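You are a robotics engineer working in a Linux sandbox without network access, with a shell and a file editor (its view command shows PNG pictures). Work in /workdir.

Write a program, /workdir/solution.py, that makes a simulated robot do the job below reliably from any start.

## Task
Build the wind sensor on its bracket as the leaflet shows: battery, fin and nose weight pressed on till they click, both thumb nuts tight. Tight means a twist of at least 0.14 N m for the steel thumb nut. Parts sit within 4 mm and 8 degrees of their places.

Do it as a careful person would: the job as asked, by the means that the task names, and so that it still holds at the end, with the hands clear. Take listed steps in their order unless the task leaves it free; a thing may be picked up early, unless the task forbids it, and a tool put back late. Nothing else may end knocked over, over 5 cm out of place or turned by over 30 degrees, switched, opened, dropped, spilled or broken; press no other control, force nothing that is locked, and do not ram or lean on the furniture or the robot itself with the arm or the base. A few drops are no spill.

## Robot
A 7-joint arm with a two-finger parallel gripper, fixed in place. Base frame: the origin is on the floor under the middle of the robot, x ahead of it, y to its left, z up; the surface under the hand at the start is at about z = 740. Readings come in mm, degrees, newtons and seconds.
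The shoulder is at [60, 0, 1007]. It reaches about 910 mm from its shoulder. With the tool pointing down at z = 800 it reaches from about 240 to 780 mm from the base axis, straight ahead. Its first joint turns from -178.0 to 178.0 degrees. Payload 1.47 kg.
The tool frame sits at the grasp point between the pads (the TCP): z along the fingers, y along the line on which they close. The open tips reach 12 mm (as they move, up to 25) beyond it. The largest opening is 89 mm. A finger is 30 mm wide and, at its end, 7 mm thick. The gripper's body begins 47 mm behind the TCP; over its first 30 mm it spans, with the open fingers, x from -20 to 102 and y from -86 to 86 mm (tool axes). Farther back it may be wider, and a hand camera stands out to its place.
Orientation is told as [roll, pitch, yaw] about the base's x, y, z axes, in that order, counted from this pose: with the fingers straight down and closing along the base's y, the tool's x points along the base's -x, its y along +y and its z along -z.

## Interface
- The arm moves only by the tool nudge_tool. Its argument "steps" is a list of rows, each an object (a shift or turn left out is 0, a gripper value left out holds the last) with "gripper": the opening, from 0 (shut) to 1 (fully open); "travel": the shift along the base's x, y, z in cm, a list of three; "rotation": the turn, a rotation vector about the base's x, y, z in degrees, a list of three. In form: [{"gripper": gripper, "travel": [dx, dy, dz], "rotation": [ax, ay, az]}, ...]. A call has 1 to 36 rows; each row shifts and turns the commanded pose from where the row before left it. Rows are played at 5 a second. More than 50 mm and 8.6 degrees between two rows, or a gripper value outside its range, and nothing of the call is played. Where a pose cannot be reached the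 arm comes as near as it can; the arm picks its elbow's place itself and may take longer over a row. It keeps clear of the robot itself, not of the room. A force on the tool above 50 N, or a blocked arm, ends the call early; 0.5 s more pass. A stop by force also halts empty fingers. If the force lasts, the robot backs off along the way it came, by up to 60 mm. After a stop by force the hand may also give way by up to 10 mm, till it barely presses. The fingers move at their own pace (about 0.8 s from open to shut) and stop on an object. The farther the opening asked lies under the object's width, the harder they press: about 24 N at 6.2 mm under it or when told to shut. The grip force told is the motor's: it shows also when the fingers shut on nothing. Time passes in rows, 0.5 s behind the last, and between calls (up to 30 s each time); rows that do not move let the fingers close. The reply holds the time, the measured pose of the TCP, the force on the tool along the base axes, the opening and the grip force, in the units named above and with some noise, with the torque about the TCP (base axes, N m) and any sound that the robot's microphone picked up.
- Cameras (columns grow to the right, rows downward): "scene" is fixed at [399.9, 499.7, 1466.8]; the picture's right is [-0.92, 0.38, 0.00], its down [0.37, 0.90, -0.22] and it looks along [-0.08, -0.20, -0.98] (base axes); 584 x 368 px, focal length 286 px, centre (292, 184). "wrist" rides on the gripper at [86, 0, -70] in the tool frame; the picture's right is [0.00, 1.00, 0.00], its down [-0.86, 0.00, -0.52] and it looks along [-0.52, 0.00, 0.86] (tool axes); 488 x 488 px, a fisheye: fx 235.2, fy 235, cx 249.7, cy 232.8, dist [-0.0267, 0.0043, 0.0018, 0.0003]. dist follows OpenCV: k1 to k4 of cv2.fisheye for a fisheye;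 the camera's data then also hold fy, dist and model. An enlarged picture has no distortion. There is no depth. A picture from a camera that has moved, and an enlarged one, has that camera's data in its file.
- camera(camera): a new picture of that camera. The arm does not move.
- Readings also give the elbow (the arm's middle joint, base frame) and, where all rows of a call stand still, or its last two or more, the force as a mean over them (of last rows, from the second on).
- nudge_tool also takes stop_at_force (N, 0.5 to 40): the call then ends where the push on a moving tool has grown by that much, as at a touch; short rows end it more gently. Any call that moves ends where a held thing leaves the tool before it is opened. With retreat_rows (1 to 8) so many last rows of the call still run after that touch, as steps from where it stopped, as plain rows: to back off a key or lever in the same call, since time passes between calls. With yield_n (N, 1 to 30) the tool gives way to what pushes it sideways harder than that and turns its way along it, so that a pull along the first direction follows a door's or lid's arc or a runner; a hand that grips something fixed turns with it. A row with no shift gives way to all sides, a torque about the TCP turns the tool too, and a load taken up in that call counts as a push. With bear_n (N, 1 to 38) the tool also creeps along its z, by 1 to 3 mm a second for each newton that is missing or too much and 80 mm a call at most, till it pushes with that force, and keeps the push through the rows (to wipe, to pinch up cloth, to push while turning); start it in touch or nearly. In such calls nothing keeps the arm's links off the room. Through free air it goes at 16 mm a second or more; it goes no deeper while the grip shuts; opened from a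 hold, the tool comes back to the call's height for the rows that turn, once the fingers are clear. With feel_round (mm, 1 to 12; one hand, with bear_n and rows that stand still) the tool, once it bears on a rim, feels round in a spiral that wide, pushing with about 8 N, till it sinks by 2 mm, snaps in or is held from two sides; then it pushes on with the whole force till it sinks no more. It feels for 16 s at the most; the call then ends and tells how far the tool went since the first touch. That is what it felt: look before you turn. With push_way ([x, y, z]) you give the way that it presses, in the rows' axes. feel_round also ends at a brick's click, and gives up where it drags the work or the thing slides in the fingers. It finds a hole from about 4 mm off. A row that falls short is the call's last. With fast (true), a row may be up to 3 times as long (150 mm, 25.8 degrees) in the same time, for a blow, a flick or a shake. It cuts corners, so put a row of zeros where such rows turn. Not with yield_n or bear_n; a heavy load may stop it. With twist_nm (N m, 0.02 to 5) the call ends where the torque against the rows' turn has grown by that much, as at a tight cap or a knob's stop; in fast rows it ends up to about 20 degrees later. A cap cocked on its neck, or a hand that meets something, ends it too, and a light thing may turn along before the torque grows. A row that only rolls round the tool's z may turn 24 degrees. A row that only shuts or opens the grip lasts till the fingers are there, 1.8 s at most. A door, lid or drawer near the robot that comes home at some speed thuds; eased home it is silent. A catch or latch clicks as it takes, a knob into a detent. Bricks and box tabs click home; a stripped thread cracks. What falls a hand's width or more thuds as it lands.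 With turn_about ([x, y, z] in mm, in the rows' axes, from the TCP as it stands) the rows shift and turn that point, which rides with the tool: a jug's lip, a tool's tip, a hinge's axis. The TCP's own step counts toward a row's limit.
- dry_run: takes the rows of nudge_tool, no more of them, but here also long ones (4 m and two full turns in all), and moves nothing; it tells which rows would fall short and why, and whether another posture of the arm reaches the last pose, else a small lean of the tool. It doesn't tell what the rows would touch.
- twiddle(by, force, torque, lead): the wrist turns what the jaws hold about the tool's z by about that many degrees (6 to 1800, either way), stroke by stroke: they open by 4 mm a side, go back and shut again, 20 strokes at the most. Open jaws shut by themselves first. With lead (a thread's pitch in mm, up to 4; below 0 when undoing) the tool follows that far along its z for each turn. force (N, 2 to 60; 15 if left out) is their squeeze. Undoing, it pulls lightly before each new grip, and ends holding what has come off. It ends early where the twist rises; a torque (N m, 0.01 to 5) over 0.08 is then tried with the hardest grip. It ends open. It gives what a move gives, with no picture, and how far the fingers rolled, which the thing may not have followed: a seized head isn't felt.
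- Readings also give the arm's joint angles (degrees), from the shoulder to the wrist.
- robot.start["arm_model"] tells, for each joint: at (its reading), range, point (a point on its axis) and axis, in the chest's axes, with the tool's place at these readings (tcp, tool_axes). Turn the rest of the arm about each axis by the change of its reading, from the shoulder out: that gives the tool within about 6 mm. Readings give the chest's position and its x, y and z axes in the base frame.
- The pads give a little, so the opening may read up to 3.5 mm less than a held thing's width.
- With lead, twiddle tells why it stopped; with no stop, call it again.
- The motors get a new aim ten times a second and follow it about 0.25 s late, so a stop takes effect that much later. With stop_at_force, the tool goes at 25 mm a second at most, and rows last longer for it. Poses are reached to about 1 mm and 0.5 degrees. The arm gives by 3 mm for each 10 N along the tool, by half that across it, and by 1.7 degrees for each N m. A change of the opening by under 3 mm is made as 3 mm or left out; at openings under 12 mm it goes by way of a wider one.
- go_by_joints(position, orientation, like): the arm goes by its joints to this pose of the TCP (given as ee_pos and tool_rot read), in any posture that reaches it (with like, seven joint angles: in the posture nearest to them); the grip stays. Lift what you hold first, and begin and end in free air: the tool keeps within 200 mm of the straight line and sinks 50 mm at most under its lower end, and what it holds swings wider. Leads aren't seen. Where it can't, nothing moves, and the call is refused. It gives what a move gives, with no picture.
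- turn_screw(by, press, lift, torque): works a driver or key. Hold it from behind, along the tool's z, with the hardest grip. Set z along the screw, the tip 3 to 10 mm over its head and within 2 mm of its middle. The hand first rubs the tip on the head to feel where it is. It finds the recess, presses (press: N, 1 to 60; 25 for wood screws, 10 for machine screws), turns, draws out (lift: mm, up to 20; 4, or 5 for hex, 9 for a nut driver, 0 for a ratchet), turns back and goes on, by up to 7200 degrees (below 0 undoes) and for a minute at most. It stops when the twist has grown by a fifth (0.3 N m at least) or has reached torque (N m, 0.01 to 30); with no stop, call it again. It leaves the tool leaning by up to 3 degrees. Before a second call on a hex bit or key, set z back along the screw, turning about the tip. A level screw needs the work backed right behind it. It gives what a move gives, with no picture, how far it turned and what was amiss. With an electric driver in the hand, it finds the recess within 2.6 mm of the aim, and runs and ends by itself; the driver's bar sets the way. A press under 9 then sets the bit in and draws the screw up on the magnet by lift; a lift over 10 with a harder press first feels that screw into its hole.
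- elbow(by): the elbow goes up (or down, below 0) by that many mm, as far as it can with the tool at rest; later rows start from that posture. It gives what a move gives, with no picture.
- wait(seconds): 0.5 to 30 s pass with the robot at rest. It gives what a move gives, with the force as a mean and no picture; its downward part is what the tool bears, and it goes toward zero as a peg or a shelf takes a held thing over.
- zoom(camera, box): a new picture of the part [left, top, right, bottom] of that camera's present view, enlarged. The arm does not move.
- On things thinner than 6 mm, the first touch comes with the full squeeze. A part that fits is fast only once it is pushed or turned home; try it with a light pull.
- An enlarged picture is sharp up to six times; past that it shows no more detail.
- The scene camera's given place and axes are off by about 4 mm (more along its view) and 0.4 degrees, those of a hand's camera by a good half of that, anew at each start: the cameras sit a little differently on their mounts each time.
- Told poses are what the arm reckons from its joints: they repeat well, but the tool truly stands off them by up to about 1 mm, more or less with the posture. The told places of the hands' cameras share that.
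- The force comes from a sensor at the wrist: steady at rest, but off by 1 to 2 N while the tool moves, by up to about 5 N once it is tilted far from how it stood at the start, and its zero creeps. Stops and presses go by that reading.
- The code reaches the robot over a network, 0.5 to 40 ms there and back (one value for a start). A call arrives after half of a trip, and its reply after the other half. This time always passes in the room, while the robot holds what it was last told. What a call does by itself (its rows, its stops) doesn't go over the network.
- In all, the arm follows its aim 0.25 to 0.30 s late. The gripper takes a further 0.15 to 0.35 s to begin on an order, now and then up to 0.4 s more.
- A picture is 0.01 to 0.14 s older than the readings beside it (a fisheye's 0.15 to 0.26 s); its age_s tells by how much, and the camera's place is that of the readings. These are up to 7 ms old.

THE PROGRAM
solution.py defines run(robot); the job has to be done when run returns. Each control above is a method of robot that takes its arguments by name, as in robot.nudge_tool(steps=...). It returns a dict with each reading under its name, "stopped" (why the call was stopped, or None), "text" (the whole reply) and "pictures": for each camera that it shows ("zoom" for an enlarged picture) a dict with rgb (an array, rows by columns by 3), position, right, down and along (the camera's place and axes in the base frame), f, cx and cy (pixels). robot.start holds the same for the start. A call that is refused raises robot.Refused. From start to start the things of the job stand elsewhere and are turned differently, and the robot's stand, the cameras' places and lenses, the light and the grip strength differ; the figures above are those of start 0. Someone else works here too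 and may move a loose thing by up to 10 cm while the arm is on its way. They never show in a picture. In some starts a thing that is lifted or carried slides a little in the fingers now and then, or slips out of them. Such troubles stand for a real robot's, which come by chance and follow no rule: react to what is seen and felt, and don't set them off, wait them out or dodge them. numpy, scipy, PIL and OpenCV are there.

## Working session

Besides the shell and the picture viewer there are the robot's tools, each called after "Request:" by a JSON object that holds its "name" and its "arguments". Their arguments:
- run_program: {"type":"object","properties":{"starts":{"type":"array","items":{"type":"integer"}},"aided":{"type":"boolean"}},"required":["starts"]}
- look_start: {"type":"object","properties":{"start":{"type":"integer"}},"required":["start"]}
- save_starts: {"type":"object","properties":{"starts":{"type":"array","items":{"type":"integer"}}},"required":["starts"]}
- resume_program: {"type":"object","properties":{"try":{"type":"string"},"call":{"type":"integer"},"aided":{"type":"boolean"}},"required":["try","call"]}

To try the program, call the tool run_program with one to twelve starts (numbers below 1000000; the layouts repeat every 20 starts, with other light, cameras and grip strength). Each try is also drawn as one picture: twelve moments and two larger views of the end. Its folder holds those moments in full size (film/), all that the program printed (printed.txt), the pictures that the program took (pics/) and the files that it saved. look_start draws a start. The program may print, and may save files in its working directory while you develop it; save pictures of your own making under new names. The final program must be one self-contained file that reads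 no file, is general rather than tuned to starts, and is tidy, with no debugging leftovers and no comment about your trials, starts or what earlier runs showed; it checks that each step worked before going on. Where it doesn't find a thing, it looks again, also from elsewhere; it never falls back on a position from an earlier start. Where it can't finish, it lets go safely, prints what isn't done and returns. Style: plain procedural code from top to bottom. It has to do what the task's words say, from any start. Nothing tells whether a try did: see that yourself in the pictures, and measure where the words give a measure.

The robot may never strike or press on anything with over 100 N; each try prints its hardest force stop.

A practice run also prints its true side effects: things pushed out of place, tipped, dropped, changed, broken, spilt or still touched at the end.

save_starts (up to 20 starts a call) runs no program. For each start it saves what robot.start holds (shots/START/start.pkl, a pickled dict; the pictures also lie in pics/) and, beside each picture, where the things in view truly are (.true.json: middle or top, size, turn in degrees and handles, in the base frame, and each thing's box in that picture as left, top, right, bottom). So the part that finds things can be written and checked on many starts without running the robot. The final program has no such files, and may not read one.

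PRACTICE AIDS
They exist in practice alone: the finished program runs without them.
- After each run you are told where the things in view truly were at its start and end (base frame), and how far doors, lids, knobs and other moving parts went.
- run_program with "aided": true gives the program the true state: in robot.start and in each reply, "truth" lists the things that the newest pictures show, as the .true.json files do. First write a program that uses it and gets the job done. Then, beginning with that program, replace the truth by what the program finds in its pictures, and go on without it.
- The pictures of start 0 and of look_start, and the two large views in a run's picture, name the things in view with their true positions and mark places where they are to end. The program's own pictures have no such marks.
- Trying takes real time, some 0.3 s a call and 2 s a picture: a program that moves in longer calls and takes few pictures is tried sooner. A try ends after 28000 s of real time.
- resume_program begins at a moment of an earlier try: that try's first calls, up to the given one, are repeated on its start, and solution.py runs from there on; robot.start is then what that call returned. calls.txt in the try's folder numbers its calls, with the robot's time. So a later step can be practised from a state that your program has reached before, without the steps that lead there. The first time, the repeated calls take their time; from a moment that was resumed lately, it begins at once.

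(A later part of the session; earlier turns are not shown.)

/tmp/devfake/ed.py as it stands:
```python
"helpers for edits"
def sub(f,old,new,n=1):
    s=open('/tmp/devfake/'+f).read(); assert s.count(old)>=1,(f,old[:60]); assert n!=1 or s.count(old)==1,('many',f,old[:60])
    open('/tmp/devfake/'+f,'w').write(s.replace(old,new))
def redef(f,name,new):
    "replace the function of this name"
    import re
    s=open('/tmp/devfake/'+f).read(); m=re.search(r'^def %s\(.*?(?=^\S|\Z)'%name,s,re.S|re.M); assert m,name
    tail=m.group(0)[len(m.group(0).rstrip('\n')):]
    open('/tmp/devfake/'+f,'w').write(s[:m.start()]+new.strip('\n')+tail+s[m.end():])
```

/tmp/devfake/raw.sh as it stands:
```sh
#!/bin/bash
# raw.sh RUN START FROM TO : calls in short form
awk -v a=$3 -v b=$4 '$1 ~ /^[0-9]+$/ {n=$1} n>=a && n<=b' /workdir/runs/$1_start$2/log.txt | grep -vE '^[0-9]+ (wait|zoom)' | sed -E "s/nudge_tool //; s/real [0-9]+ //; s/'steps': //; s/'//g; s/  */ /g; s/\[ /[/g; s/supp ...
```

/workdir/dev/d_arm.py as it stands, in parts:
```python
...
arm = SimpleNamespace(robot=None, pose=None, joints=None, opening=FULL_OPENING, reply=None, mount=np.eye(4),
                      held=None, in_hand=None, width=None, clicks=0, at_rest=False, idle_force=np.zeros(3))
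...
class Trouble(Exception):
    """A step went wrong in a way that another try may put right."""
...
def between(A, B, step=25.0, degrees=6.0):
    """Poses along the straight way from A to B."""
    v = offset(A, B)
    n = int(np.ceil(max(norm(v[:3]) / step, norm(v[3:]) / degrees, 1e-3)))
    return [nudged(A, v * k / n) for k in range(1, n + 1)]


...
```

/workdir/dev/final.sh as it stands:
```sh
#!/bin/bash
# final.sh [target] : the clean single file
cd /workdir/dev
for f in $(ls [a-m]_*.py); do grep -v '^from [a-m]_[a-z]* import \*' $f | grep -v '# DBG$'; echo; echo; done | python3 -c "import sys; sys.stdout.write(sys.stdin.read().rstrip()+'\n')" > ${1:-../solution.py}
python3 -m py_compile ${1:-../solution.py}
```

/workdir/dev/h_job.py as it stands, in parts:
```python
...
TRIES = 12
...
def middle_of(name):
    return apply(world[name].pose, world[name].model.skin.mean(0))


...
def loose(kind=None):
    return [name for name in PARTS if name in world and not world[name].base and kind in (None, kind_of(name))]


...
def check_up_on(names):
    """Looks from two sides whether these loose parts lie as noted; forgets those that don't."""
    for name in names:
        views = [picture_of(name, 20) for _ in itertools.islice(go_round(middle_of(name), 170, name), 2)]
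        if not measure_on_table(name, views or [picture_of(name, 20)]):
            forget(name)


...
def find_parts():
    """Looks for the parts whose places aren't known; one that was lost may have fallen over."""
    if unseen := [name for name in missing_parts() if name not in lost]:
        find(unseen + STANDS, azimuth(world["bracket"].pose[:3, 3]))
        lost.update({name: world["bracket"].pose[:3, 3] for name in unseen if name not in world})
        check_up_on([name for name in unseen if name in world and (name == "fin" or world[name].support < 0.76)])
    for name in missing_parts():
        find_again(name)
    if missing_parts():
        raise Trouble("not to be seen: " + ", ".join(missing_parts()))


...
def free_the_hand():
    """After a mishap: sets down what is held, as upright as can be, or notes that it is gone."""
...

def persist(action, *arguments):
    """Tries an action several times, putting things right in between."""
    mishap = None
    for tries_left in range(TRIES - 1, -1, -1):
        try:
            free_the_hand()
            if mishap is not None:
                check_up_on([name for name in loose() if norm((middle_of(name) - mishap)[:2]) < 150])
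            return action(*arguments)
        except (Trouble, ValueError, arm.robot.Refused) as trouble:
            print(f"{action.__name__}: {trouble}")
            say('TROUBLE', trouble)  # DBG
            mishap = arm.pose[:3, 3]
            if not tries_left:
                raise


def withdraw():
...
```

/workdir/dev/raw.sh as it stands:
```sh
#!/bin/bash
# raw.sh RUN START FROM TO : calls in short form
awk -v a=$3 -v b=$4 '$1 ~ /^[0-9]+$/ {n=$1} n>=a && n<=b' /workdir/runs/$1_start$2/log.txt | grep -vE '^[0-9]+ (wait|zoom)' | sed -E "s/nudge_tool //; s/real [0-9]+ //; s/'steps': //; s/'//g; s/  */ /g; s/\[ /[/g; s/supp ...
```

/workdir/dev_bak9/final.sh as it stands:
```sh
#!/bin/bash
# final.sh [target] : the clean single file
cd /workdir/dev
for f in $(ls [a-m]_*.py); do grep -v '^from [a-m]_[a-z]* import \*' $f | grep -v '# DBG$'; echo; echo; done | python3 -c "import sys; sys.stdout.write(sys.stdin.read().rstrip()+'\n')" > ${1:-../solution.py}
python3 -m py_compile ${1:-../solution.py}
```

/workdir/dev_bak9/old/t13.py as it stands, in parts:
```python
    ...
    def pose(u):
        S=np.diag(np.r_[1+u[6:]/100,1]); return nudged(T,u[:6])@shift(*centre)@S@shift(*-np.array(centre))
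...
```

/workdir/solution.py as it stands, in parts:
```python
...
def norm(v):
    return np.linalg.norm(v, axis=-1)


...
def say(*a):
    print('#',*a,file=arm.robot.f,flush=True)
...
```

```bash
cd /workdir/dev; n=$(grep "checkpoint 8" /workdir/runs/054_start240/log.txt | awk '{print $4}'); ./raw.sh 054 240 $n $((n+28)) | cut -c1-250; sed -n '/^def travel/,/^def [a-z_]*(.*$/p' d_arm.py; grep -n "def overlooks" -A16 f_find.py
```

```text
# measure vane 160 [-0.11 -0.79 -0.4 -0.56 2.51 0.1 ] 0.93 418
# sits vane [-0.11 -0.79 -0.4 ] 2.5756320597417446
# checkpoint 8 553
# plan nut 2 0.44730874074425475 0.0 0 [0. 0. 0.]
554 {(1,[0.0,0.0,0.0],[0.0,0.0,0.0])} [614.6,262.1,916.2] [0.0,-0.1,-135.3] [-0.6,-0.7,-0.1] [0.1,-0.09,-0.01] 40.6 0.2 [23.9,30.5,1.8,83.7,-1.1,65.9,-18.8] {mean force: [-0.51,-0.7,-0.1]} 
555 {(3,[-0.1,-0.03,53.21],[0.0,0.0,0.0])} [614.8,262.8,969.6] [0.0,-0.1,-135.2] [-0.2,-0.7,-0.1] [0.11,-0.02,0.0] 40.6 0.2 [23.9,29.0,2.1,77.2,-1.1,73.9,-18.8]  
556 go_by_joints {position: [287.23,286.08,809.83],orientation: [0.0,-0.0,165.0],} [287.0,286.5,810.4] [0.0,-0.2,164.9] [-0.5,-0.4,0.2] [0.07,-0.07,-0.01] 40.6 0.1 [43.9,-2.8,7.7,149.8,1.0,33.1,66.0]  
# measure nut 2 161 [0.15 -1.76 0.44 0. 0. -0. ] 1.00 136
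559 {(1,[0.16,-1.98,-11.58],[0.0,-0.0,-0.0])} [287.4,283.7,798.2] [0.1,-0.2,164.9] [-0.6,-0.6,-0.1] [0.09,-0.07,0.0] 40.6 0.1 [43.7,-1.0,7.6,150.4,0.6,30.8,65.8]  
560 {(7,[0.0,0.0,-28.0],[0.0,-0.0,0.0]),stop_at_force: 6} [287.4,284.3,770.3] [0.1,-0.2,164.9] [-0.2,-0.3,0.3] [0.05,-0.03,0.0] 40.6 0.0 [43.5,4.3,7.5,150.8,-0.9,25.0,67.0]  
561 {(1,[0.0,0.0,0.0],[0.0,0.0,0.0])} [287.4,284.3,770.3] [0.1,-0.2,164.9] [-0.4,-0.6,0.2] [0.08,-0.05,0.0] 27.5 27.7 [43.5,4.3,7.5,150.8,-0.9,25.0,67.0] {mean force: [-0.34,-0.43,0.41]} 
562 {(3,[0.0,0.0,20.0],[0.0,0.0,0.0])} [287.5,284.4,790.5] [0.1,-0.2,164.9] [-0.3,-0.5,-0.4] [0.08,-0.05,0.0] 27.5 27.6 [43.4,0.5,7.9,150.5,0.2,29.1,66.2]  
# measure nut 2 162 [-0.02 0.22 0.1 0.96 0.12 0. ] 1.00 123
565 {(5,[0.31,0.2,110.05],[-0.04,0.22,-0.09])} [288.2,284.5,881.7] [-0.1,-0.2,164.9] [-0.3,-0.3,0.4] [0.06,-0.05,0.0] 0.0 16.6 [48.8,-13.2,2.3,146.0,1.0,47.2,65.5] {stopped: stopped in row 5: the held thing left the tool; the comm
# TROUBLE stopped on the way (stopped in row 5: the held thing left the tool; the commanded pose is now the measured one)
568 {(1,[0.0,0.0,0.0],[0.0,0.0,0.0])} [288.0,284.3,882.1] [0.0,-0.2,164.9] [-0.6,-0.2,0.1] [0.04,-0.08,0.0] 38.1 0.0 [48.8,-13.1,2.3,145.8,1.0,47.5,65.5] {mean force: [-0.54,-0.23,0.0],heard: thud,thud} 
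569 {(6,[0.12,-0.1,40.0],[0.0,0.0,0.0]),stop_at_force: 15} [287.9,284.1,921.8] [0.0,-0.2,164.9] [-0.3,-0.7,0.2] [0.1,-0.04,-0.01] 38.1 0.0 [48.5,-17.2,2.6,142.2,1.2,55.0,65.3]  
570 go_by_joints {position: [328.53,347.67,835.78],orientation: [-0.01,0.03,-120.65],} [329.2,347.8,835.7] [-0.1,-0.1,-120.8] [-0.1,-0.1,-0.1] [0.02,-0.03,-0.01] 38.1 0.0 [51.3,6.0,0.9,133.5,-0.1,40.6,-6.9]  
573 go_by_joints {position: [323.08,381.1,835.79],orientation: [-0.0,-0.01,139.34],} [323.7,381.5,836.1] [0.0,0.1,139.4] [-0.7,-0.5,0.7] [0.07,-0.1,0.0] 38.1 0.1 [58.6,9.9,-3.3,128.4,0.8,41.8,95.4]  
# measure nut 1 164 [0.05 0.07 -0.19 0. 0. -0. ] 0.98 272
576 go_by_joints {position: [359.64,387.9,1090.08],orientation: [-0.01,15.03,-127.69],} [360.1,388.4,1090.7] [0.1,15.0,-127.8] [-0.4,0.0,0.7] [-0.01,-0.07,-0.01] 38.1 0.1 [54.5,-9.7,-2.0,111.7,-0.5,63.0,0.5]  
578 camera {camera: wrist} t None None None None None None None None {taken: } 
579 go_by_joints {position: [484.68,451.93,1020.11],orientation: [-0.01,25.03,-133.23],} [485.2,452.1,1019.6] [0.1,25.1,-133.3] [-0.4,0.1,1.0] [-0.07,-0.03,-0.03] 38.1 0.1 [50.6,10.3,-4.1,104.8,0.9,39.8,-0.5]  
581 camera {camera: wrist} t None None None None None None None None {taken: } 
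def travel(T):
    """Goes to T through free air."""
    points = obstacles()
    legs = next((legs for room in (16, 5, 1.5) for legs in ways_to(T, points, room)), None)
    if legs is None:
        raise Trouble("no free way for the hand")
    for kind, way in legs:
        follow(kind, way)
    if norm(arm.pose[:3, 3] - T[:3, 3]) > 5:
        raise Trouble("the arm falls short")


# ---------------------------------------------------------------- looking

def hand_view(picture):
198:def overlooks(bearing):
199-    """Tool poses from which to look over the table about this bearing, the most promising first."""
200-    ways = [(by, vantage) for by in (0, -32, 32, -64, 64) for vantage in VANTAGES if abs(bearing + by) < SWING + 16]
201-    ways.sort(key=lambda way: VANTAGES.index(way[1]) + abs(way[0]) / 30)
202-    return [overlook(bearing + by + chance.uniform(-6, 6), *vantage) for by, vantage in ways]
203-
204-
205-def pick_out(kind, chart, free):
206-    """Tries the likeliest place for a thing in an enlarged picture; gives the best fit there, or None."""
207-    model = KINDS[kind][0]
208-    values = cv2.GaussianBlur(likeness(chart.tone, kind) * free, (0, 0), 1.2)
209-    poses = poses_in_stand(chart) if kind == "fin" else coarse_poses(chart, model, values)
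210-    if not poses or poses[0][0] < 0.25:
211-        return None
212-    (top, best), middle = poses[0], model.skin.mean(0)
213-    guesses = [T for score, T in poses if score > 0.75 * top and norm(apply(T, middle) - apply(best, middle)) < 30]
214-    view = snap(apply(best, model.skin), 12)
```

```bash
cd /workdir/runs; for d in 03[7-9]_* 04*_* 05*_*; do n=$(grep -c "not to be seen" $d/printed.txt 2>/dev/null); [ "${n:-0}" -gt 0 ] && echo $d $n $(tail -1 $d/printed.txt | cut -c1-80); done; cd /workdir/dev; grep -n "class Trouble" -A3 *.py | head; grep -h "^# slide" /workdir/runs/054_*/log.txt | sort | uniq -c | sort -rn | head -20
```

```text
037_start6 8 Not finished: not to be seen: fin
040_start22 8 Not finished: not to be seen: bearing 2
040_start27 2 Not finished: there is no way to take the fin
040_start35 1 Not finished: there is no way to take the cup 1
040_start36 6 Not finished: not to be seen: fin
045_start105 5 Given up: not to be seen: fin. Not done: fin.
045_start108 2 The wind sensor is built.
045_start136 9 Given up: not to be seen: nut 1. Not done: nut, nose, fin.
048_start173 8 Given up: there is no way to take the bearing 2. Not done: bearing, hub, cup, cu
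054_start240 11 Given up: not to be seen: nut 2. Not done: nut, nut, nose, fin.
d_arm.py:17:class Trouble(Exception):
d_arm.py-18-    """A step went wrong in a way that another try may put right."""
d_arm.py-19-
d_arm.py-20-
     17 # slide [0.] 0.0
      5 # slide [-0.5] 0.0
      2 # slide [0.5] 0.0
      1 # slide [2.] 0.0
      1 # slide [2.5] -0.5
```

```bash
cd /workdir/dev; cat > p1.py <<'E'
from ed import *
sub('d_arm.py','''    """A step went wrong in a way that another try may put right."""
''','''    """A step went wrong in a way that another try may put right."""


class Unseen(Trouble):
    """A search all over the table didn't bring a part to light."""
''')
sub('h_job.py','raise Trouble("not to be seen: "','raise Unseen("not to be seen: "')
redef('h_job.py','persist','''def persist(action, *arguments):
    """Tries an action several times, putting things right in between. A search in vain counts for four tries."""
    mishap, tries_left = None, TRIES
    while True:
        try:
            free_the_hand()
            if mishap is not None:
                check_up_on([name for name in loose() if norm((middle_of(name) - mishap)[:2]) < 150])
            return action(*arguments)
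        except (Trouble, ValueError, arm.robot.Refused) as trouble:
            print(f"{action.__name__}: {trouble}")
            say('TROUBLE', trouble)  # DBG
            mishap = arm.pose[:3, 3]
            tries_left -= 4 if isinstance(trouble, Unseen) else 1
            if tries_left <= 0:
                raise
''')
E
python3 p1.py; ./final.sh; python3 unused.py ../solution.py; awk 'length>120' ../solution.py | wc -l; grep -nE "say\(|DBG|keep_view|checkpoint|pickle|open\(|truth|Logged|\.n\b" ../solution.py; grep -n "#" ../solution.py | cut -c1-150; tail -62 ../solution.py
```

```text
unused top ['run']
twice ['FIN', 'BOWL', 'CUP']
0
24:# ---------------------------------------------------------------- poses
91:# ---------------------------------------------------------------- solids and edges
188:# ---------------------------------------------------------------- the things
329:# ---------------------------------------------------------------- fitting models to pictures
532:# ---------------------------------------------------------------- the arm
535:SWING = 115.0  # the first joint stays short of the mast behind the shoulder
819:# ---------------------------------------------------------------- looking
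858:# ---------------------------------------------------------------- measuring things
1074:# ---------------------------------------------------------------- taking and leaving
1128:# ---------------------------------------------------------------- finding things
1131:# Ranges of lightness, warmth and redness, as logarithms of ratios to the table's colour.
1141:# Reach, height and lean of the tool for a wide look.
1143:# What could be taken for a part of vivid colour; for the others it is anything but the fin and the nose.
1145:# The share of its edges that has to show for a part to count as found; a small round one fits all sorts of corners.
1472:# ---------------------------------------------------------------- grips
1578:# ---------------------------------------------------------------- planning
1723:# ---------------------------------------------------------------- the leaflet's steps
1773:# ---------------------------------------------------------------- finding the bracket and the parts
1885:# ---------------------------------------------------------------- moving parts about
2049:# ---------------------------------------------------------------- turning the hub and the vane
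2112:# ---------------------------------------------------------------- fitting a part
        return
    else:
        seat_again(todo)
    todo.fast = make_fast(todo)
    let_go()
    check_seat(todo)
    todo.done = sits_right(todo)
    if not todo.done:
        raise Trouble(f"the {todo.name} doesn't seem to sit right")


def persist(action, *arguments):
    """Tries an action several times, putting things right in between. A search in vain counts for four tries."""
    mishap, tries_left = None, TRIES
    while True:
        try:
            free_the_hand()
            if mishap is not None:
                check_up_on([name for name in loose() if norm((middle_of(name) - mishap)[:2]) < 150])
            return action(*arguments)
        except (Trouble, ValueError, arm.robot.Refused) as trouble:
            print(f"{action.__name__}: {trouble}")
            mishap = arm.pose[:3, 3]
            tries_left -= 4 if isinstance(trouble, Unseen) else 1
            if tries_left <= 0:
                raise


def withdraw():
    """Leaves the hand empty and clear of the work, as far as that can be done."""
    with contextlib.suppress(Trouble, arm.robot.Refused):
        free_the_hand()
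    with contextlib.suppress(Trouble, arm.robot.Refused):
        if arm.held:
            feel_to(shift(z=TABLE - arm.pose[2, 3]) @ arm.aim, 3, 4)
            let_go()
        travel(overlook(azimuth(arm.pose[:3, 3])))


def run(robot):
    learn_arm(robot)
    try:
        persist(locate_bracket)
        persist(find_parts)
        build()
        print("The wind sensor is built.")
    except Exception as trouble:
        undone = [todo.kind for todo in STEPS if not todo.done] or ["squaring up the hub and the vane"]
        print(f"Given up: {trouble}. Not done: {', '.join(undone)}.")
    withdraw()


def build():
    for todo in STEPS:
        if todo.kind == "vane":
            persist(square_up, "hub")
        persist(fit_part, todo)
    for todo in STEPS:
        if todo.kind == "cup":
            persist(fit_part, todo)
    persist(square_up, "hub")
    persist(square_up, "vane")
```

```bash
cd /workdir/dev; python3 - <<'E'
s=open('h_job.py').read()
i=s.index('def run(robot):'); j=s.index('def build():')
run,build=s[i:j].rstrip()+'\n',s[j:].rstrip()+'\n'
build=build.replace('def build():\n','def build():\n    """Does the leaflet\'s steps in their order. The cups are only plugged in, so they are checked again at the end."""\n')
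open('h_job.py','w').write(s[:i]+build+'\n\n'+run)
E
./final.sh; python3 unused.py ../solution.py; awk 'length>120' ../solution.py; tail -30 ../solution.py; cd /workdir; python3 -c "import solution; print(solution.run, solution.Unseen)"; cp solution.py /workdir/solution_final1.py; md5sum solution.py
```

```text
unused top ['run']
twice ['FIN', 'BOWL', 'CUP']
        if arm.held:
            feel_to(shift(z=TABLE - arm.pose[2, 3]) @ arm.aim, 3, 4)
            let_go()
        travel(overlook(azimuth(arm.pose[:3, 3])))


def build():
    """Does the leaflet's steps in their order. The cups are only plugged in, so they are checked again at the end."""
    for todo in STEPS:
        if todo.kind == "vane":
            persist(square_up, "hub")
        persist(fit_part, todo)
    for todo in STEPS:
        if todo.kind == "cup":
            persist(fit_part, todo)
    persist(square_up, "hub")
    persist(square_up, "vane")


def run(robot):
    learn_arm(robot)
    try:
        persist(locate_bracket)
        persist(find_parts)
        build()
        print("The wind sensor is built.")
    except Exception as trouble:
        undone = [todo.kind for todo in STEPS if not todo.done] or ["squaring up the hub and the vane"]
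        print(f"Given up: {trouble}. Not done: {', '.join(undone)}.")
    withdraw()
<function run at 0x7fc5ada68c20> <class 'solution.Unseen'>
23da3e13e152e3744f8da0bd60285d0d  solution.py
```

Request:
{"name": "run_program", "arguments": {"starts": [300,321,343,365,387,409,431,452,474,496,517,539]}}

```text
start 300: the program ran to its end; ended at 969 s after 502 calls; force stops 0; side effects: none; picture: runs/055_start300/film.png
truly, at the start (base frame, mm): bearing middle [510.0, 454.0, 751.0], turned 117.0 degrees; bearing middle [226.0, 513.0, 751.0], turned 125.0 degrees; rotor hub middle [455.0, 277.0, 754.0], turned -60.0 degrees; wind cup middle [151.0, 577.0, 748.0], turned 162.0 degrees; wind cup middle [407.0, 495.0, 748.0], turned 66.0 degrees; wind cup middle [621.0, 453.0, 748.0], turned -95.0 degrees; vane arm middle [658.0, 277.0, 754.0], turned -69.0 degrees; tail fin middle [776.0, 158.0, 787.0], turned -53.0 degrees; nose weight middle [857.0, 192.0, 751.0], turned 146.0 degrees; sensor battery middle [540.0, 229.0, 756.0], turned 139.0 degrees; steel thumb nut middle [287.0, 284.0, 748.0], turned -112.0 degrees; steel thumb nut middle [340.0, 366.0, 748.0], turned 37.0 degrees; fin stand middle [772.0, 163.0, 748.0], turned -53.0 degrees
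truly, at the end (base frame, mm): bearing middle [615.0, 262.0, 831.0], turned 80.0 degrees; rotor hub middle [445.0, 431.0, 822.0], turned -165.0 degrees; wind cup middle [496.0, 423.0, 827.0], turned -15.0 degrees; wind cup middle [427.0, 480.0, 826.0], turned 105.0 degrees; wind cup middle [412.0, 391.0, 827.0], turned -135.0 degrees; vane arm middle [638.0, 239.0, 856.0], turned -45.0 degrees; tail fin middle [697.0, 180.0, 888.0], turned -46.0 degrees; nose weight middle [578.0, 298.0, 865.0], turned 166.0 degrees; sensor battery middle [530.0, 346.0, 798.0], turned 135.0 degrees; steel thumb nut middle [445.0, 431.0, 845.0], turned -97.0 degrees; steel thumb nut middle [615.0, 262.0, 879.0], turned -126.0 degrees; fin stand middle [772.0, 163.0, 748.0], turned -53.0 degrees
The wind sensor is built.

start 321: the program ran to its end; ended at 1322 s after 714 calls; force stops 0; side effects: none; picture: runs/055_start321/film.png
truly, at the start (base frame, mm): bearing middle [291.0, 398.0, 751.0], turned 106.0 degrees; bearing middle [290.0, 253.0, 751.0], turned -74.0 degrees; rotor hub middle [330.0, 70.0, 754.0], turned -73.0 degrees; wind cup middle [593.0, 557.0, 748.0], turned -51.0 degrees; wind cup middle [537.0, 310.0, 748.0], turned -47.0 degrees; wind cup middle [467.0, 486.0, 752.0], turned 170.0 degrees; vane arm middle [661.0, -220.0, 754.0], turned -88.0 degrees; tail fin middle [412.0, -236.0, 787.0], turned -124.0 degrees; nose weight middle [443.0, 39.0, 751.0], turned -14.0 degrees; sensor battery middle [525.0, -26.0, 756.0], turned -177.0 degrees; steel thumb nut middle [293.0, 299.0, 748.0], turned 88.0 degrees; steel thumb nut middle [469.0, -42.0, 748.0], turned 120.0 degrees; fin stand middle [415.0, -231.0, 748.0], turned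 -124.0 degrees; leaflet middle [731.0, 198.0, 873.0], turned -77.0 degrees
truly, at the end (base frame, mm): bearing middle [470.0, 0.0, 831.0], turned -165.0 degrees; rotor hub middle [470.0, 240.0, 822.0], turned 151.0 degrees; wind cup middle [419.0, 234.0, 827.0], turned -179.0 degrees; wind cup middle [502.0, 198.0, 826.0], turned -59.0 degrees; wind cup middle [491.0, 288.0, 826.0], turned 61.0 degrees; vane arm middle [469.0, -32.0, 856.0], turned -91.0 degrees; tail fin middle [468.0, -115.0, 888.0], turned -91.0 degrees; nose weight middle [471.0, 53.0, 865.0], turned -139.0 degrees; sensor battery middle [470.0, 120.0, 798.0], turned -89.0 degrees; steel thumb nut middle [470.0, 0.0, 879.0], turned 88.0 degrees; steel thumb nut middle [470.0, 240.0, 845.0], turned -90.0 degrees; leaflet middle [731.0, 198.0, 873.0], turned -77.0 degrees; fin stand middle [415.0, -231.0, 748.0], turned -124.0 degrees
fit_part: stopped on the way (the held thing left the tool; the commanded pose is now the measured one)
fit_part: stopped on the way (the held thing left the tool; the commanded pose is now the measured one)
fit_part: the vane doesn't go in
The wind sensor is built.

start 343: the program ran to its end; ended at 1129 s after 573 calls; force stops 0; side effects: none; picture: runs/055_start343/film.png
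truly, at the start (base frame, mm): bearing middle [370.0, 345.0, 751.0], turned 10.0 degrees; bearing middle [580.0, 448.0, 751.0], turned 111.0 degrees; rotor hub middle [517.0, 244.0, 754.0], turned -16.0 degrees; wind cup middle [457.0, 306.0, 748.0], turned -150.0 degrees; wind cup middle [512.0, 521.0, 748.0], turned 127.0 degrees; wind cup middle [279.0, 668.0, 748.0], turned 43.0 degrees; vane arm middle [685.0, 34.0, 754.0], turned 94.0 degrees; tail fin middle [823.0, 76.0, 787.0], turned -50.0 degrees; nose weight middle [527.0, 378.0, 751.0], turned -81.0 degrees; sensor battery middle [305.0, 375.0, 756.0], turned 106.0 degrees; steel thumb nut middle [635.0, 167.0, 748.0], turned -47.0 degrees; steel thumb nut middle [717.0, 279.0, 748.0], turned 99.0 degrees; cup stand middle [395.0, 536.0, 752.0], turned -45.0 degrees
truly, at the end (base frame, mm): bearing middle [721.0, 227.0, 831.0], turned 66.0 degrees; rotor hub middle [552.0, 396.0, 822.0], turned -167.0 degrees; wind cup middle [518.0, 357.0, 827.0], turned -136.0 degrees; wind cup middle [534.0, 446.0, 826.0], turned 103.0 degrees; wind cup middle [603.0, 387.0, 826.0], turned -17.0 degrees; vane arm middle [744.0, 203.0, 856.0], turned -45.0 degrees; tail fin middle [803.0, 144.0, 888.0], turned -46.0 degrees; nose weight middle [684.0, 264.0, 865.0], turned 60.0 degrees; sensor battery middle [636.0, 311.0, 798.0], turned 135.0 degrees; steel thumb nut middle [552.0, 396.0, 845.0], turned 1.0 degrees; steel thumb nut middle [721.0, 226.0, 879.0], turned 84.0 degrees
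The wind sensor is built.

start 365: the program ran to its end; ended at 1133 s after 604 calls; force stops 0; side effects: none; picture: runs/055_start365/film.png
truly, at the start (base frame, mm): bearing middle [508.0, 503.0, 751.0], turned 29.0 degrees; bearing middle [578.0, 555.0, 751.0], turned -51.0 degrees; rotor hub middle [224.0, 526.0, 754.0], turned 145.0 degrees; wind cup middle [402.0, 307.0, 748.0], turned 174.0 degrees; wind cup middle [455.0, 656.0, 748.0], turned 111.0 degrees; wind cup middle [451.0, 378.0, 748.0], turned 144.0 degrees; vane arm middle [651.0, 241.0, 754.0], turned 59.0 degrees; tail fin middle [911.0, 210.0, 787.0], turned -42.0 degrees; nose weight middle [559.0, 96.0, 751.0], turned 62.0 degrees; sensor battery middle [655.0, 72.0, 756.0], turned -148.0 degrees; steel thumb nut middle [532.0, 167.0, 748.0], turned 5.0 degrees; steel thumb nut middle [578.0, 276.0, 748.0], turned 48.0 degrees
truly, at the end (base frame, mm): bearing middle [686.0, 261.0, 831.0], turned -66.0 degrees; rotor hub middle [517.0, 431.0, 822.0], turned -167.0 degrees; wind cup middle [482.0, 392.0, 826.0], turned -137.0 degrees; wind cup middle [568.0, 421.0, 827.0], turned -17.0 degrees; wind cup middle [499.0, 480.0, 827.0], turned 104.0 degrees; vane arm middle [709.0, 239.0, 856.0], turned -45.0 degrees; tail fin middle [768.0, 180.0, 888.0], turned -46.0 degrees; nose weight middle [649.0, 299.0, 865.0], turned 79.0 degrees; sensor battery middle [601.0, 346.0, 798.0], turned -45.0 degrees; steel thumb nut middle [516.0, 431.0, 845.0], turned 111.0 degrees; steel thumb nut middle [686.0, 262.0, 879.0], turned 4.0 degrees
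fit_part: the battery is no longer where it was
The wind sensor is built.

start 387: the program ran to its end; ended at 1073 s after 556 calls; force stops 0; side effects: none; picture: runs/055_start387/film.png
truly, at the start (base frame, mm): bearing middle [638.0, -22.0, 751.0], turned -38.0 degrees; bearing middle [615.0, -85.0, 751.0], turned -113.0 degrees; rotor hub middle [223.0, 352.0, 754.0], turned 74.0 degrees; wind cup middle [443.0, 342.0, 748.0], turned 45.0 degrees; wind cup middle [652.0, 296.0, 748.0], turned -45.0 degrees; wind cup middle [473.0, 469.0, 748.0], turned 34.0 degrees; vane arm middle [515.0, 118.0, 754.0], turned 1.0 degrees; tail fin middle [868.0, 59.0, 787.0], turned -75.0 degrees; nose weight middle [694.0, -28.0, 751.0], turned -142.0 degrees; sensor battery middle [575.0, 346.0, 756.0], turned -76.0 degrees; steel thumb nut middle [632.0, 365.0, 748.0], turned 68.0 degrees; steel thumb nut middle [673.0, 195.0, 748.0], turned 148.0 degrees
truly, at the end (base frame, mm): bearing middle [686.0, 120.0, 831.0], turned -68.0 degrees; rotor hub middle [516.0, 290.0, 822.0], turned 73.0 degrees; wind cup middle [498.0, 339.0, 827.0], turned 103.0 degrees; wind cup middle [567.0, 281.0, 827.0], turned -16.0 degrees; wind cup middle [482.0, 250.0, 827.0], turned -136.0 degrees; vane arm middle [709.0, 97.0, 856.0], turned -45.0 degrees; tail fin middle [768.0, 39.0, 888.0], turned -46.0 degrees; nose weight middle [649.0, 157.0, 865.0], turned -121.0 degrees; sensor battery middle [601.0, 205.0, 798.0], turned -45.0 degrees; steel thumb nut middle [516.0, 290.0, 845.0], turned 114.0 degrees; steel thumb nut middle [686.0, 120.0, 879.0], turned 108.0 degrees
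The wind sensor is built.

start 409: the program ran to its end; ended at 1390 s after 733 calls; force stops 0; side effects: none; picture: runs/055_start409/film.png
truly, at the start (base frame, mm): bearing middle [609.0, -12.0, 751.0], turned 75.0 degrees; bearing middle [602.0, 56.0, 751.0], turned -148.0 degrees; rotor hub middle [479.0, 233.0, 754.0], turned -127.0 degrees; wind cup middle [432.0, 393.0, 752.0], turned 123.0 degrees; wind cup middle [544.0, 387.0, 748.0], turned 92.0 degrees; wind cup middle [345.0, 312.0, 748.0], turned -112.0 degrees; vane arm middle [529.0, 163.0, 754.0], turned 44.0 degrees; tail fin middle [931.0, 132.0, 787.0], turned -10.0 degrees; nose weight middle [664.0, 113.0, 751.0], turned 172.0 degrees; sensor battery middle [636.0, 263.0, 756.0], turned -149.0 degrees; steel thumb nut middle [802.0, 113.0, 748.0], turned 162.0 degrees; steel thumb nut middle [717.0, 274.0, 748.0], turned -114.0 degrees; cup stand middle [364.0, 432.0, 752.0], turned -46.0 degrees; leaflet middle [766.0, 441.0, 873.0], turned -50.0 degrees
truly, at the end (base frame, mm): bearing middle [721.0, 85.0, 831.0], turned 133.0 degrees; rotor hub middle [552.0, 255.0, 822.0], turned -166.0 degrees; wind cup middle [603.0, 246.0, 827.0], turned -16.0 degrees; wind cup middle [518.0, 215.0, 827.0], turned -136.0 degrees; wind cup middle [535.0, 304.0, 826.0], turned 104.0 degrees; vane arm middle [744.0, 61.0, 856.0], turned -46.0 degrees; tail fin middle [801.0, 1.0, 888.0], turned -47.0 degrees; nose weight middle [685.0, 123.0, 865.0], turned -55.0 degrees; sensor battery middle [636.0, 170.0, 798.0], turned -45.0 degrees; steel thumb nut middle [721.0, 85.0, 879.0], turned -179.0 degrees; steel thumb nut middle [552.0, 255.0, 845.0], turned -12.0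 degrees
fit_part: the fingers missed the bearing 2
fit_part: stopped on the way (stopped in row 5: the held thing left the tool; the commanded pose is now the measured one)
fit_part: the cup 1 doesn't lie as it seemed to
fit_part: there is no way to take the cup 1
fit_part: the cup 1 sits too awkwardly in the hand
The wind sensor is built.

start 431: the program ran to its end; ended at 1102 s after 578 calls; force stops 0; side effects: none; picture: runs/055_start431/film.png
truly, at the start (base frame, mm): bearing middle [156.0, 615.0, 751.0], turned 45.0 degrees; bearing middle [-180.0, 635.0, 751.0], turned -14.0 degrees; rotor hub middle [-270.0, 353.0, 754.0], turned -46.0 degrees; wind cup middle [67.0, 640.0, 748.0], turned -13.0 degrees; wind cup middle [-27.0, 488.0, 748.0], turned -95.0 degrees; wind cup middle [65.0, 473.0, 749.0], turned 177.0 degrees; vane arm middle [294.0, 426.0, 754.0], turned 85.0 degrees; tail fin middle [442.0, 654.0, 787.0], turned 5.0 degrees; nose weight middle [243.0, 571.0, 751.0], turned 177.0 degrees; sensor battery middle [257.0, 653.0, 756.0], turned 150.0 degrees; steel thumb nut middle [9.0, 393.0, 748.0], turned 37.0 degrees; steel thumb nut middle [190.0, 390.0, 748.0], turned 132.0 degrees
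truly, at the end (base frame, mm): bearing middle [250.0, 520.0, 831.0], turned -14.0 degrees; rotor hub middle [10.0, 520.0, 822.0], turned -3.0 degrees; wind cup middle [12.0, 467.0, 826.0], turned -93.0 degrees; wind cup middle [54.0, 548.0, 827.0], turned 27.0 degrees; wind cup middle [-37.0, 544.0, 826.0], turned 147.0 degrees; vane arm middle [283.0, 520.0, 856.0], turned 0.0 degrees; tail fin middle [366.0, 520.0, 888.0], turned 0.0 degrees; nose weight middle [198.0, 520.0, 865.0], turned -122.0 degrees; sensor battery middle [130.0, 520.0, 798.0], turned -180.0 degrees; steel thumb nut middle [250.0, 520.0, 879.0], turned 162.0 degrees; steel thumb nut middle [10.0, 520.0, 845.0], turned -171.0 degrees; fin stand middle [436.0, 654.0, 748.0], turned 5.0 degrees
The wind sensor is built.

start 452: the program ran to its end; ended at 1045 s after 555 calls; force stops 0; side effects: none; picture: runs/055_start452/film.png
truly, at the start (base frame, mm): bearing middle [537.0, 18.0, 751.0], turned -19.0 degrees; rotor hub middle [687.0, -187.0, 754.0], turned 28.0 degrees; wind cup middle [688.0, 216.0, 748.0], turned -155.0 degrees; wind cup middle [578.0, 189.0, 748.0], turned -47.0 degrees; wind cup middle [659.0, -57.0, 748.0], turned -15.0 degrees; vane arm middle [700.0, -446.0, 754.0], turned 18.0 degrees; tail fin middle [567.0, -596.0, 787.0], turned -53.0 degrees; nose weight middle [506.0, -345.0, 751.0], turned -26.0 degrees; sensor battery middle [721.0, -264.0, 756.0], turned 51.0 degrees; steel thumb nut middle [554.0, -260.0, 748.0], turned 141.0 degrees; steel thumb nut middle [581.0, -135.0, 748.0], turned -153.0 degrees
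truly, at the end (base frame, mm): bearing middle [620.0, -350.0, 831.0], turned -160.0 degrees; rotor hub middle [621.0, -110.0, 822.0], turned 29.0 degrees; wind cup middle [642.0, -62.0, 827.0], turned 60.0 degrees; wind cup middle [569.0, -115.0, 827.0], turned 180.0 degrees; wind cup middle [651.0, -153.0, 826.0], turned -61.0 degrees; vane arm middle [620.0, -382.0, 856.0], turned -90.0 degrees; tail fin middle [620.0, -465.0, 888.0], turned -91.0 degrees; nose weight middle [620.0, -297.0, 865.0], turned -23.0 degrees; sensor battery middle [620.0, -230.0, 798.0], turned 90.0 degrees; steel thumb nut middle [620.0, -350.0, 879.0], turned 50.0 degrees; steel thumb nut middle [620.0, -110.0, 845.0], turned -144.0 degrees
The wind sensor is built.

start 474: the program ran to its end; ended at 1074 s after 570 calls; force stops 0; side effects: none; picture: runs/055_start474/film.png
truly, at the start (base frame, mm): bearing middle [272.0, 396.0, 751.0], turned 97.0 degrees; bearing middle [281.0, 474.0, 751.0], turned -172.0 degrees; rotor hub middle [623.0, 529.0, 754.0], turned 64.0 degrees; wind cup middle [384.0, 428.0, 748.0], turned 178.0 degrees; wind cup middle [326.0, 806.0, 748.0], turned 105.0 degrees; wind cup middle [516.0, 512.0, 748.0], turned -162.0 degrees; vane arm middle [488.0, 227.0, 754.0], turned -47.0 degrees; tail fin middle [883.0, 310.0, 787.0], turned -51.0 degrees; nose weight middle [681.0, 411.0, 751.0], turned 103.0 degrees; sensor battery middle [621.0, 90.0, 756.0], turned -63.0 degrees; steel thumb nut middle [641.0, 171.0, 748.0], turned 0.0 degrees; steel thumb nut middle [267.0, 538.0, 748.0], turned 144.0 degrees; cup stand middle [324.0, 607.0, 752.0], turned -45.0 degrees
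truly, at the end (base frame, mm): bearing middle [651.0, 297.0, 831.0], turned 112.0 degrees; rotor hub middle [481.0, 467.0, 822.0], turned 76.0 degrees; wind cup middle [449.0, 426.0, 827.0], turned -134.0 degrees; wind cup middle [533.0, 460.0, 826.0], turned -14.0 degrees; wind cup middle [462.0, 515.0, 826.0], turned 106.0 degrees; vane arm middle [673.0, 274.0, 856.0], turned -45.0 degrees; tail fin middle [732.0, 215.0, 888.0], turned -44.0 degrees; nose weight middle [613.0, 334.0, 865.0], turned 61.0 degrees; sensor battery middle [566.0, 382.0, 798.0], turned -45.0 degrees; steel thumb nut middle [481.0, 467.0, 845.0], turned 107.0 degrees; steel thumb nut middle [651.0, 297.0, 879.0], turned 130.0 degrees
The wind sensor is built.

start 496: the program ran to its end; ended at 1055 s after 553 calls; force stops 0; side effects: none; picture: runs/055_start496/film.png
truly, at the start (base frame, mm): bearing middle [157.0, 352.0, 751.0], turned 57.0 degrees; bearing middle [41.0, 474.0, 751.0], turned -90.0 degrees; rotor hub middle [462.0, 182.0, 754.0], turned -161.0 degrees; wind cup middle [330.0, 492.0, 748.0], turned 85.0 degrees; wind cup middle [207.0, 455.0, 748.0], turned -103.0 degrees; wind cup middle [415.0, 595.0, 748.0], turned 16.0 degrees; vane arm middle [595.0, 25.0, 754.0], turned -43.0 degrees; tail fin middle [616.0, 179.0, 787.0], turned -71.0 degrees; nose weight middle [574.0, 370.0, 751.0], turned -104.0 degrees; sensor battery middle [449.0, 447.0, 756.0], turned 51.0 degrees; steel thumb nut middle [404.0, 321.0, 748.0], turned -85.0 degrees; steel thumb nut middle [266.0, 401.0, 748.0], turned -142.0 degrees
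truly, at the end (base frame, mm): bearing middle [545.0, 262.0, 831.0], turned 41.0 degrees; rotor hub middle [374.0, 432.0, 822.0], turned -165.0 degrees; wind cup middle [341.0, 391.0, 826.0], turned -135.0 degrees; wind cup middle [356.0, 480.0, 826.0], turned 105.0 degrees; wind cup middle [426.0, 424.0, 827.0], turned -15.0 degrees; vane arm middle [567.0, 238.0, 856.0], turned -45.0 degrees; tail fin middle [626.0, 180.0, 888.0], turned -46.0 degrees; nose weight middle [507.0, 298.0, 865.0], turned -117.0 degrees; sensor battery middle [460.0, 346.0, 798.0], turned 134.0 degrees; steel thumb nut middle [544.0, 262.0, 879.0], turned -130.0 degrees; steel thumb nut middle [375.0, 431.0, 845.0], turned 113.0 degrees; fin stand middle [614.0, 184.0, 748.0], turned -71.0 degrees
The wind sensor is built.

start 517: the program ran to its end; ended at 1154 s after 636 calls; force stops 0; side effects: none; picture: runs/055_start517/film.png
truly, at the start (base frame, mm): bearing middle [488.0, 41.0, 751.0], turned -106.0 degrees; bearing middle [612.0, 94.0, 751.0], turned 23.0 degrees; rotor hub middle [573.0, 454.0, 754.0], turned 166.0 degrees; wind cup middle [370.0, 282.0, 748.0], turned -38.0 degrees; wind cup middle [306.0, 544.0, 748.0], turned -145.0 degrees; wind cup middle [486.0, 232.0, 748.0], turned -79.0 degrees; vane arm middle [721.0, -29.0, 754.0], turned -19.0 degrees; tail fin middle [928.0, -55.0, 787.0], turned -44.0 degrees; nose weight middle [809.0, 87.0, 751.0], turned -125.0 degrees; sensor battery middle [710.0, 264.0, 756.0], turned -73.0 degrees; steel thumb nut middle [715.0, 161.0, 748.0], turned -69.0 degrees; steel thumb nut middle [606.0, 352.0, 748.0], turned -65.0 degrees; cup stand middle [395.0, 395.0, 752.0], turned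 -45.0 degrees
truly, at the end (base frame, mm): bearing middle [721.0, 85.0, 831.0], turned -91.0 degrees; rotor hub middle [551.0, 255.0, 822.0], turned -165.0 degrees; wind cup middle [603.0, 246.0, 826.0], turned -15.0 degrees; wind cup middle [532.0, 303.0, 827.0], turned 105.0 degrees; wind cup middle [518.0, 214.0, 826.0], turned -135.0 degrees; vane arm middle [746.0, 62.0, 856.0], turned -44.0 degrees; tail fin middle [806.0, 5.0, 888.0], turned -45.0 degrees; nose weight middle [684.0, 121.0, 865.0], turned -110.0 degrees; sensor battery middle [636.0, 170.0, 798.0], turned 135.0 degrees; steel thumb nut middle [721.0, 85.0, 879.0], turned -20.0 degrees; steel thumb nut middle [552.0, 255.0, 845.0], turned 40.0 degrees
The wind sensor is built.

start 539: the program ran to its end; ended at 1081 s after 553 calls; force stops 0; side effects: none; picture: runs/055_start539/film.png
truly, at the start (base frame, mm): bearing middle [495.0, -339.0, 751.0], turned 86.0 degrees; bearing middle [350.0, -371.0, 751.0], turned -48.0 degrees; rotor hub middle [411.0, -56.0, 754.0], turned -108.0 degrees; wind cup middle [543.0, -92.0, 748.0], turned -53.0 degrees; wind cup middle [664.0, -254.0, 748.0], turned -109.0 degrees; wind cup middle [375.0, 29.0, 748.0], turned 103.0 degrees; vane arm middle [361.0, -612.0, 754.0], turned 90.0 degrees; tail fin middle [475.0, -544.0, 787.0], turned -121.0 degrees; nose weight middle [563.0, -407.0, 751.0], turned -23.0 degrees; sensor battery middle [323.0, -478.0, 756.0], turned -88.0 degrees; steel thumb nut middle [328.0, 75.0, 748.0], turned -133.0 degrees; steel thumb nut middle [393.0, -287.0, 748.0], turned -5.0 degrees; fin stand middle [478.0, -539.0, 748.0], turned -121.0 degrees
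truly, at the end (base frame, mm): bearing middle [520.0, -400.0, 831.0], turned 177.0 degrees; rotor hub middle [521.0, -160.0, 822.0], turned -88.0 degrees; wind cup middle [469.0, -167.0, 827.0], turned -179.0 degrees; wind cup middle [540.0, -112.0, 827.0], turned 62.0 degrees; wind cup middle [552.0, -202.0, 826.0], turned -58.0 degrees; vane arm middle [521.0, -433.0, 856.0], turned -89.0 degrees; tail fin middle [523.0, -516.0, 888.0], turned -89.0 degrees; nose weight middle [519.0, -348.0, 865.0], turned 20.0 degrees; sensor battery middle [520.0, -280.0, 798.0], turned -90.0 degrees; steel thumb nut middle [520.0, -400.0, 879.0], turned -163.0 degrees; steel thumb nut middle [520.0, -160.0, 845.0], turned 145.0 degrees; fin stand middle [479.0, -539.0, 748.0], turned -121.0 degrees
fit_part: the nose is no longer where it was
The wind sensor is built.
```

```bash
cd /workdir/runs; md5sum /workdir/solution.py; ls 055_start300 | head; grep -n "twiddle" 055_start300/calls.txt | cut -c1-400 | head; echo; for d in 055_*; do echo $d twiddles $(grep -c twiddle $d/calls.txt) clicks $(grep -ci click $d/calls.txt) thuds $(grep -ci thud $d/calls.txt); done; echo; grep -h "^# twiddle" 053_*/log.txt 054_*/log.txt | sed -E 's/ [-0-9.]+ [-0-9.]+ \[.*//' | cut -c1-160 | sort | uniq -c | sort -rn | head -12; grep -h " twiddle " 054_start218/log.txt | cut -c1-520
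```

```text
23da3e13e152e3744f8da0bd60285d0d  /workdir/solution.py
calls.txt
film
film.png
pics
printed.txt
solution.py
355:355 539.0 s twiddle
356:356 600.3 s twiddle
357:357 634.8 s twiddle
383:383 729.1 s twiddle
384:384 790.8 s twiddle
385:385 825.5 s twiddle

055_start300 twiddles 6 clicks 0 thuds 0
055_start321 twiddles 6 clicks 0 thuds 0
055_start343 twiddles 6 clicks 0 thuds 0
055_start365 twiddles 6 clicks 0 thuds 0
055_start387 twiddles 7 clicks 0 thuds 0
055_start409 twiddles 7 clicks 0 thuds 0
055_start431 twiddles 6 clicks 0 thuds 0
055_start452 twiddles 6 clicks 0 thuds 0
055_start474 twiddles 6 clicks 0 thuds 0
055_start496 twiddles 6 clicks 0 thuds 0
055_start517 twiddles 7 clicks 0 thuds 0
055_start539 twiddles 6 clicks 0 thuds 0

     92 # twiddle None
     46 # twiddle the twist at the wrist rose to the torque asked for
390 twiddle {'by': 1800, 'force': 15, 'torque': 0.22, 'lead': 1} t 605.4 real 1299 [570.0, -109.4, 869.7] [-0.8, 0.3, 9.2] [0.1, 0.4, -0.2] [-0.05, 0.01, 0.0] 42.5 0.0 [10.9, 17.6, -24.4, 113.2, 8.2, 51.0, 153.2] {'mean force': [0.22, 0.3, -0.19], 'fingers rolled': 1040.0, 'strokes': 7} 
# twiddle None 1040.0 129.70000000000005 [-0.05, 0.01, 0.0]
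391 twiddle {'by': 1800, 'force': 15, 'torque': 0.22, 'lead': 1} t 668.6 real 1402 [569.8, -109.5, 867.1] [-0.6, -0.2, -17.1] [0.5, -0.2, -0.2] [0.04, 0.07, 0.0] 41.5 0.1 [21.4, 19.7, -35.9, 113.4, 13.9, 51.1, 175.4] {'mean force': [0.51, -0.1, -0.19], 'fingers rolled': 930.0, 'strokes': 6} 
# twiddle None 930.0 127.10000000000002 [0.04, 0.07, 0.0]
392 twiddle {'by': 1800, 'force': 15, 'torque': 0.22, 'lead': 1} t 702.8 real 1457 [569.9, -109.3, 866.5] [0.9, -0.6, -163.2] [0.5, 0.2, -0.1] [-0.02, 0.06, 0.01] 41.5 0.1 [-7.1, 16.5, -4.9, 113.4, 0.4, 50.3, -28.9] {'mean force': [0.5, 0.23, -0.15], 'fingers rolled': 188.0, 'strokes': 4, 'stopped': 'the twist at the wrist rose to the torque asked for'} 
# twiddle the twist at the wrist rose to the torque asked for 188.0 126.5 [-0.02, 0.06, 0.01]
419 twiddle {'by': 1800, 'force': 15, 'torque': 0.22, 'lead': 1} t 791.9 real 1597 [570.5, -349.6, 904.5] [-0.4, 0.6, -20.6] [0.6, 0.2, 0.1] [-0.01, 0.08, 0.0] 41.1 0.1 [-8.5, 37.4, -35.7, 81.7, 21.8, 68.3, 153.8] {'mean force': [0.55, 0.28, 0.03], 'fingers rolled': 1010.0, 'strokes': 7} 
# twiddle None 1010.0 164.5 [-0.01, 0.08, 0.0]
420 twiddle {'by': 1800, 'force': 15, 'torque': 0.22, 'lead': 1} t 852.9 real 1683 [570.4, -350.0, 902.9] [0.2, 0.6, -31.1] [0.4, 0.2, -0.1] [-0.03, 0.05, 0.0] 41.5 0.1 [-6.1, 39.1, -40.0, 81.3, 25.8, 69.5, 162.1] {'mean force': [0.42, 0.22, -0.18], 'fingers rolled': 910.0, 'strokes': 6} 
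# twiddle None 910.0 162.89999999999998 [-0.03, 0.05, 0.0]
421 twiddle {'by': 1800, 'force': 15, 'torque': 0.22, 'lead': 1} t 887.5 real 1740 [570.2, -349.8, 902.4] [-0.2, -0.9, 150.3] [0.6, 0.2, 0.0] [-0.02, 0.08, 0.01] 41.5 0.0 [-27.9, 33.2, -8.9, 82.0, 5.4, 66.1, -7.8] {'mean force': [0.54, 0.25, -0.12], 'fingers rolled': 233.0, 'strokes': 4, 'stopped': 'the twist at the wrist rose to the torque asked for'} 
# twiddle the twist at the wrist rose to the torque asked for 233.0 162.39999999999998 [-0.02, 0.08, 0.01]
```

```bash
cd /workdir/runs; python3 - <<'E'
import cv2,glob,numpy as np
ims=[]
for d in sorted(glob.glob('055_*')):
    im=cv2.imread(d+'/film.png'); a=cv2.resize(im[600:,:640],(480,300),interpolation=cv2.INTER_AREA); cv2.putText(a,d[4:],(5,18),0,.6,(0,255,255),2); ims.append(a)
cv2.imwrite('/workdir/pics/ends.png',np.vstack([np.hstack(ims[i:i+4]) for i in (0,4,8)]))
E
```

```text
(no output)
```

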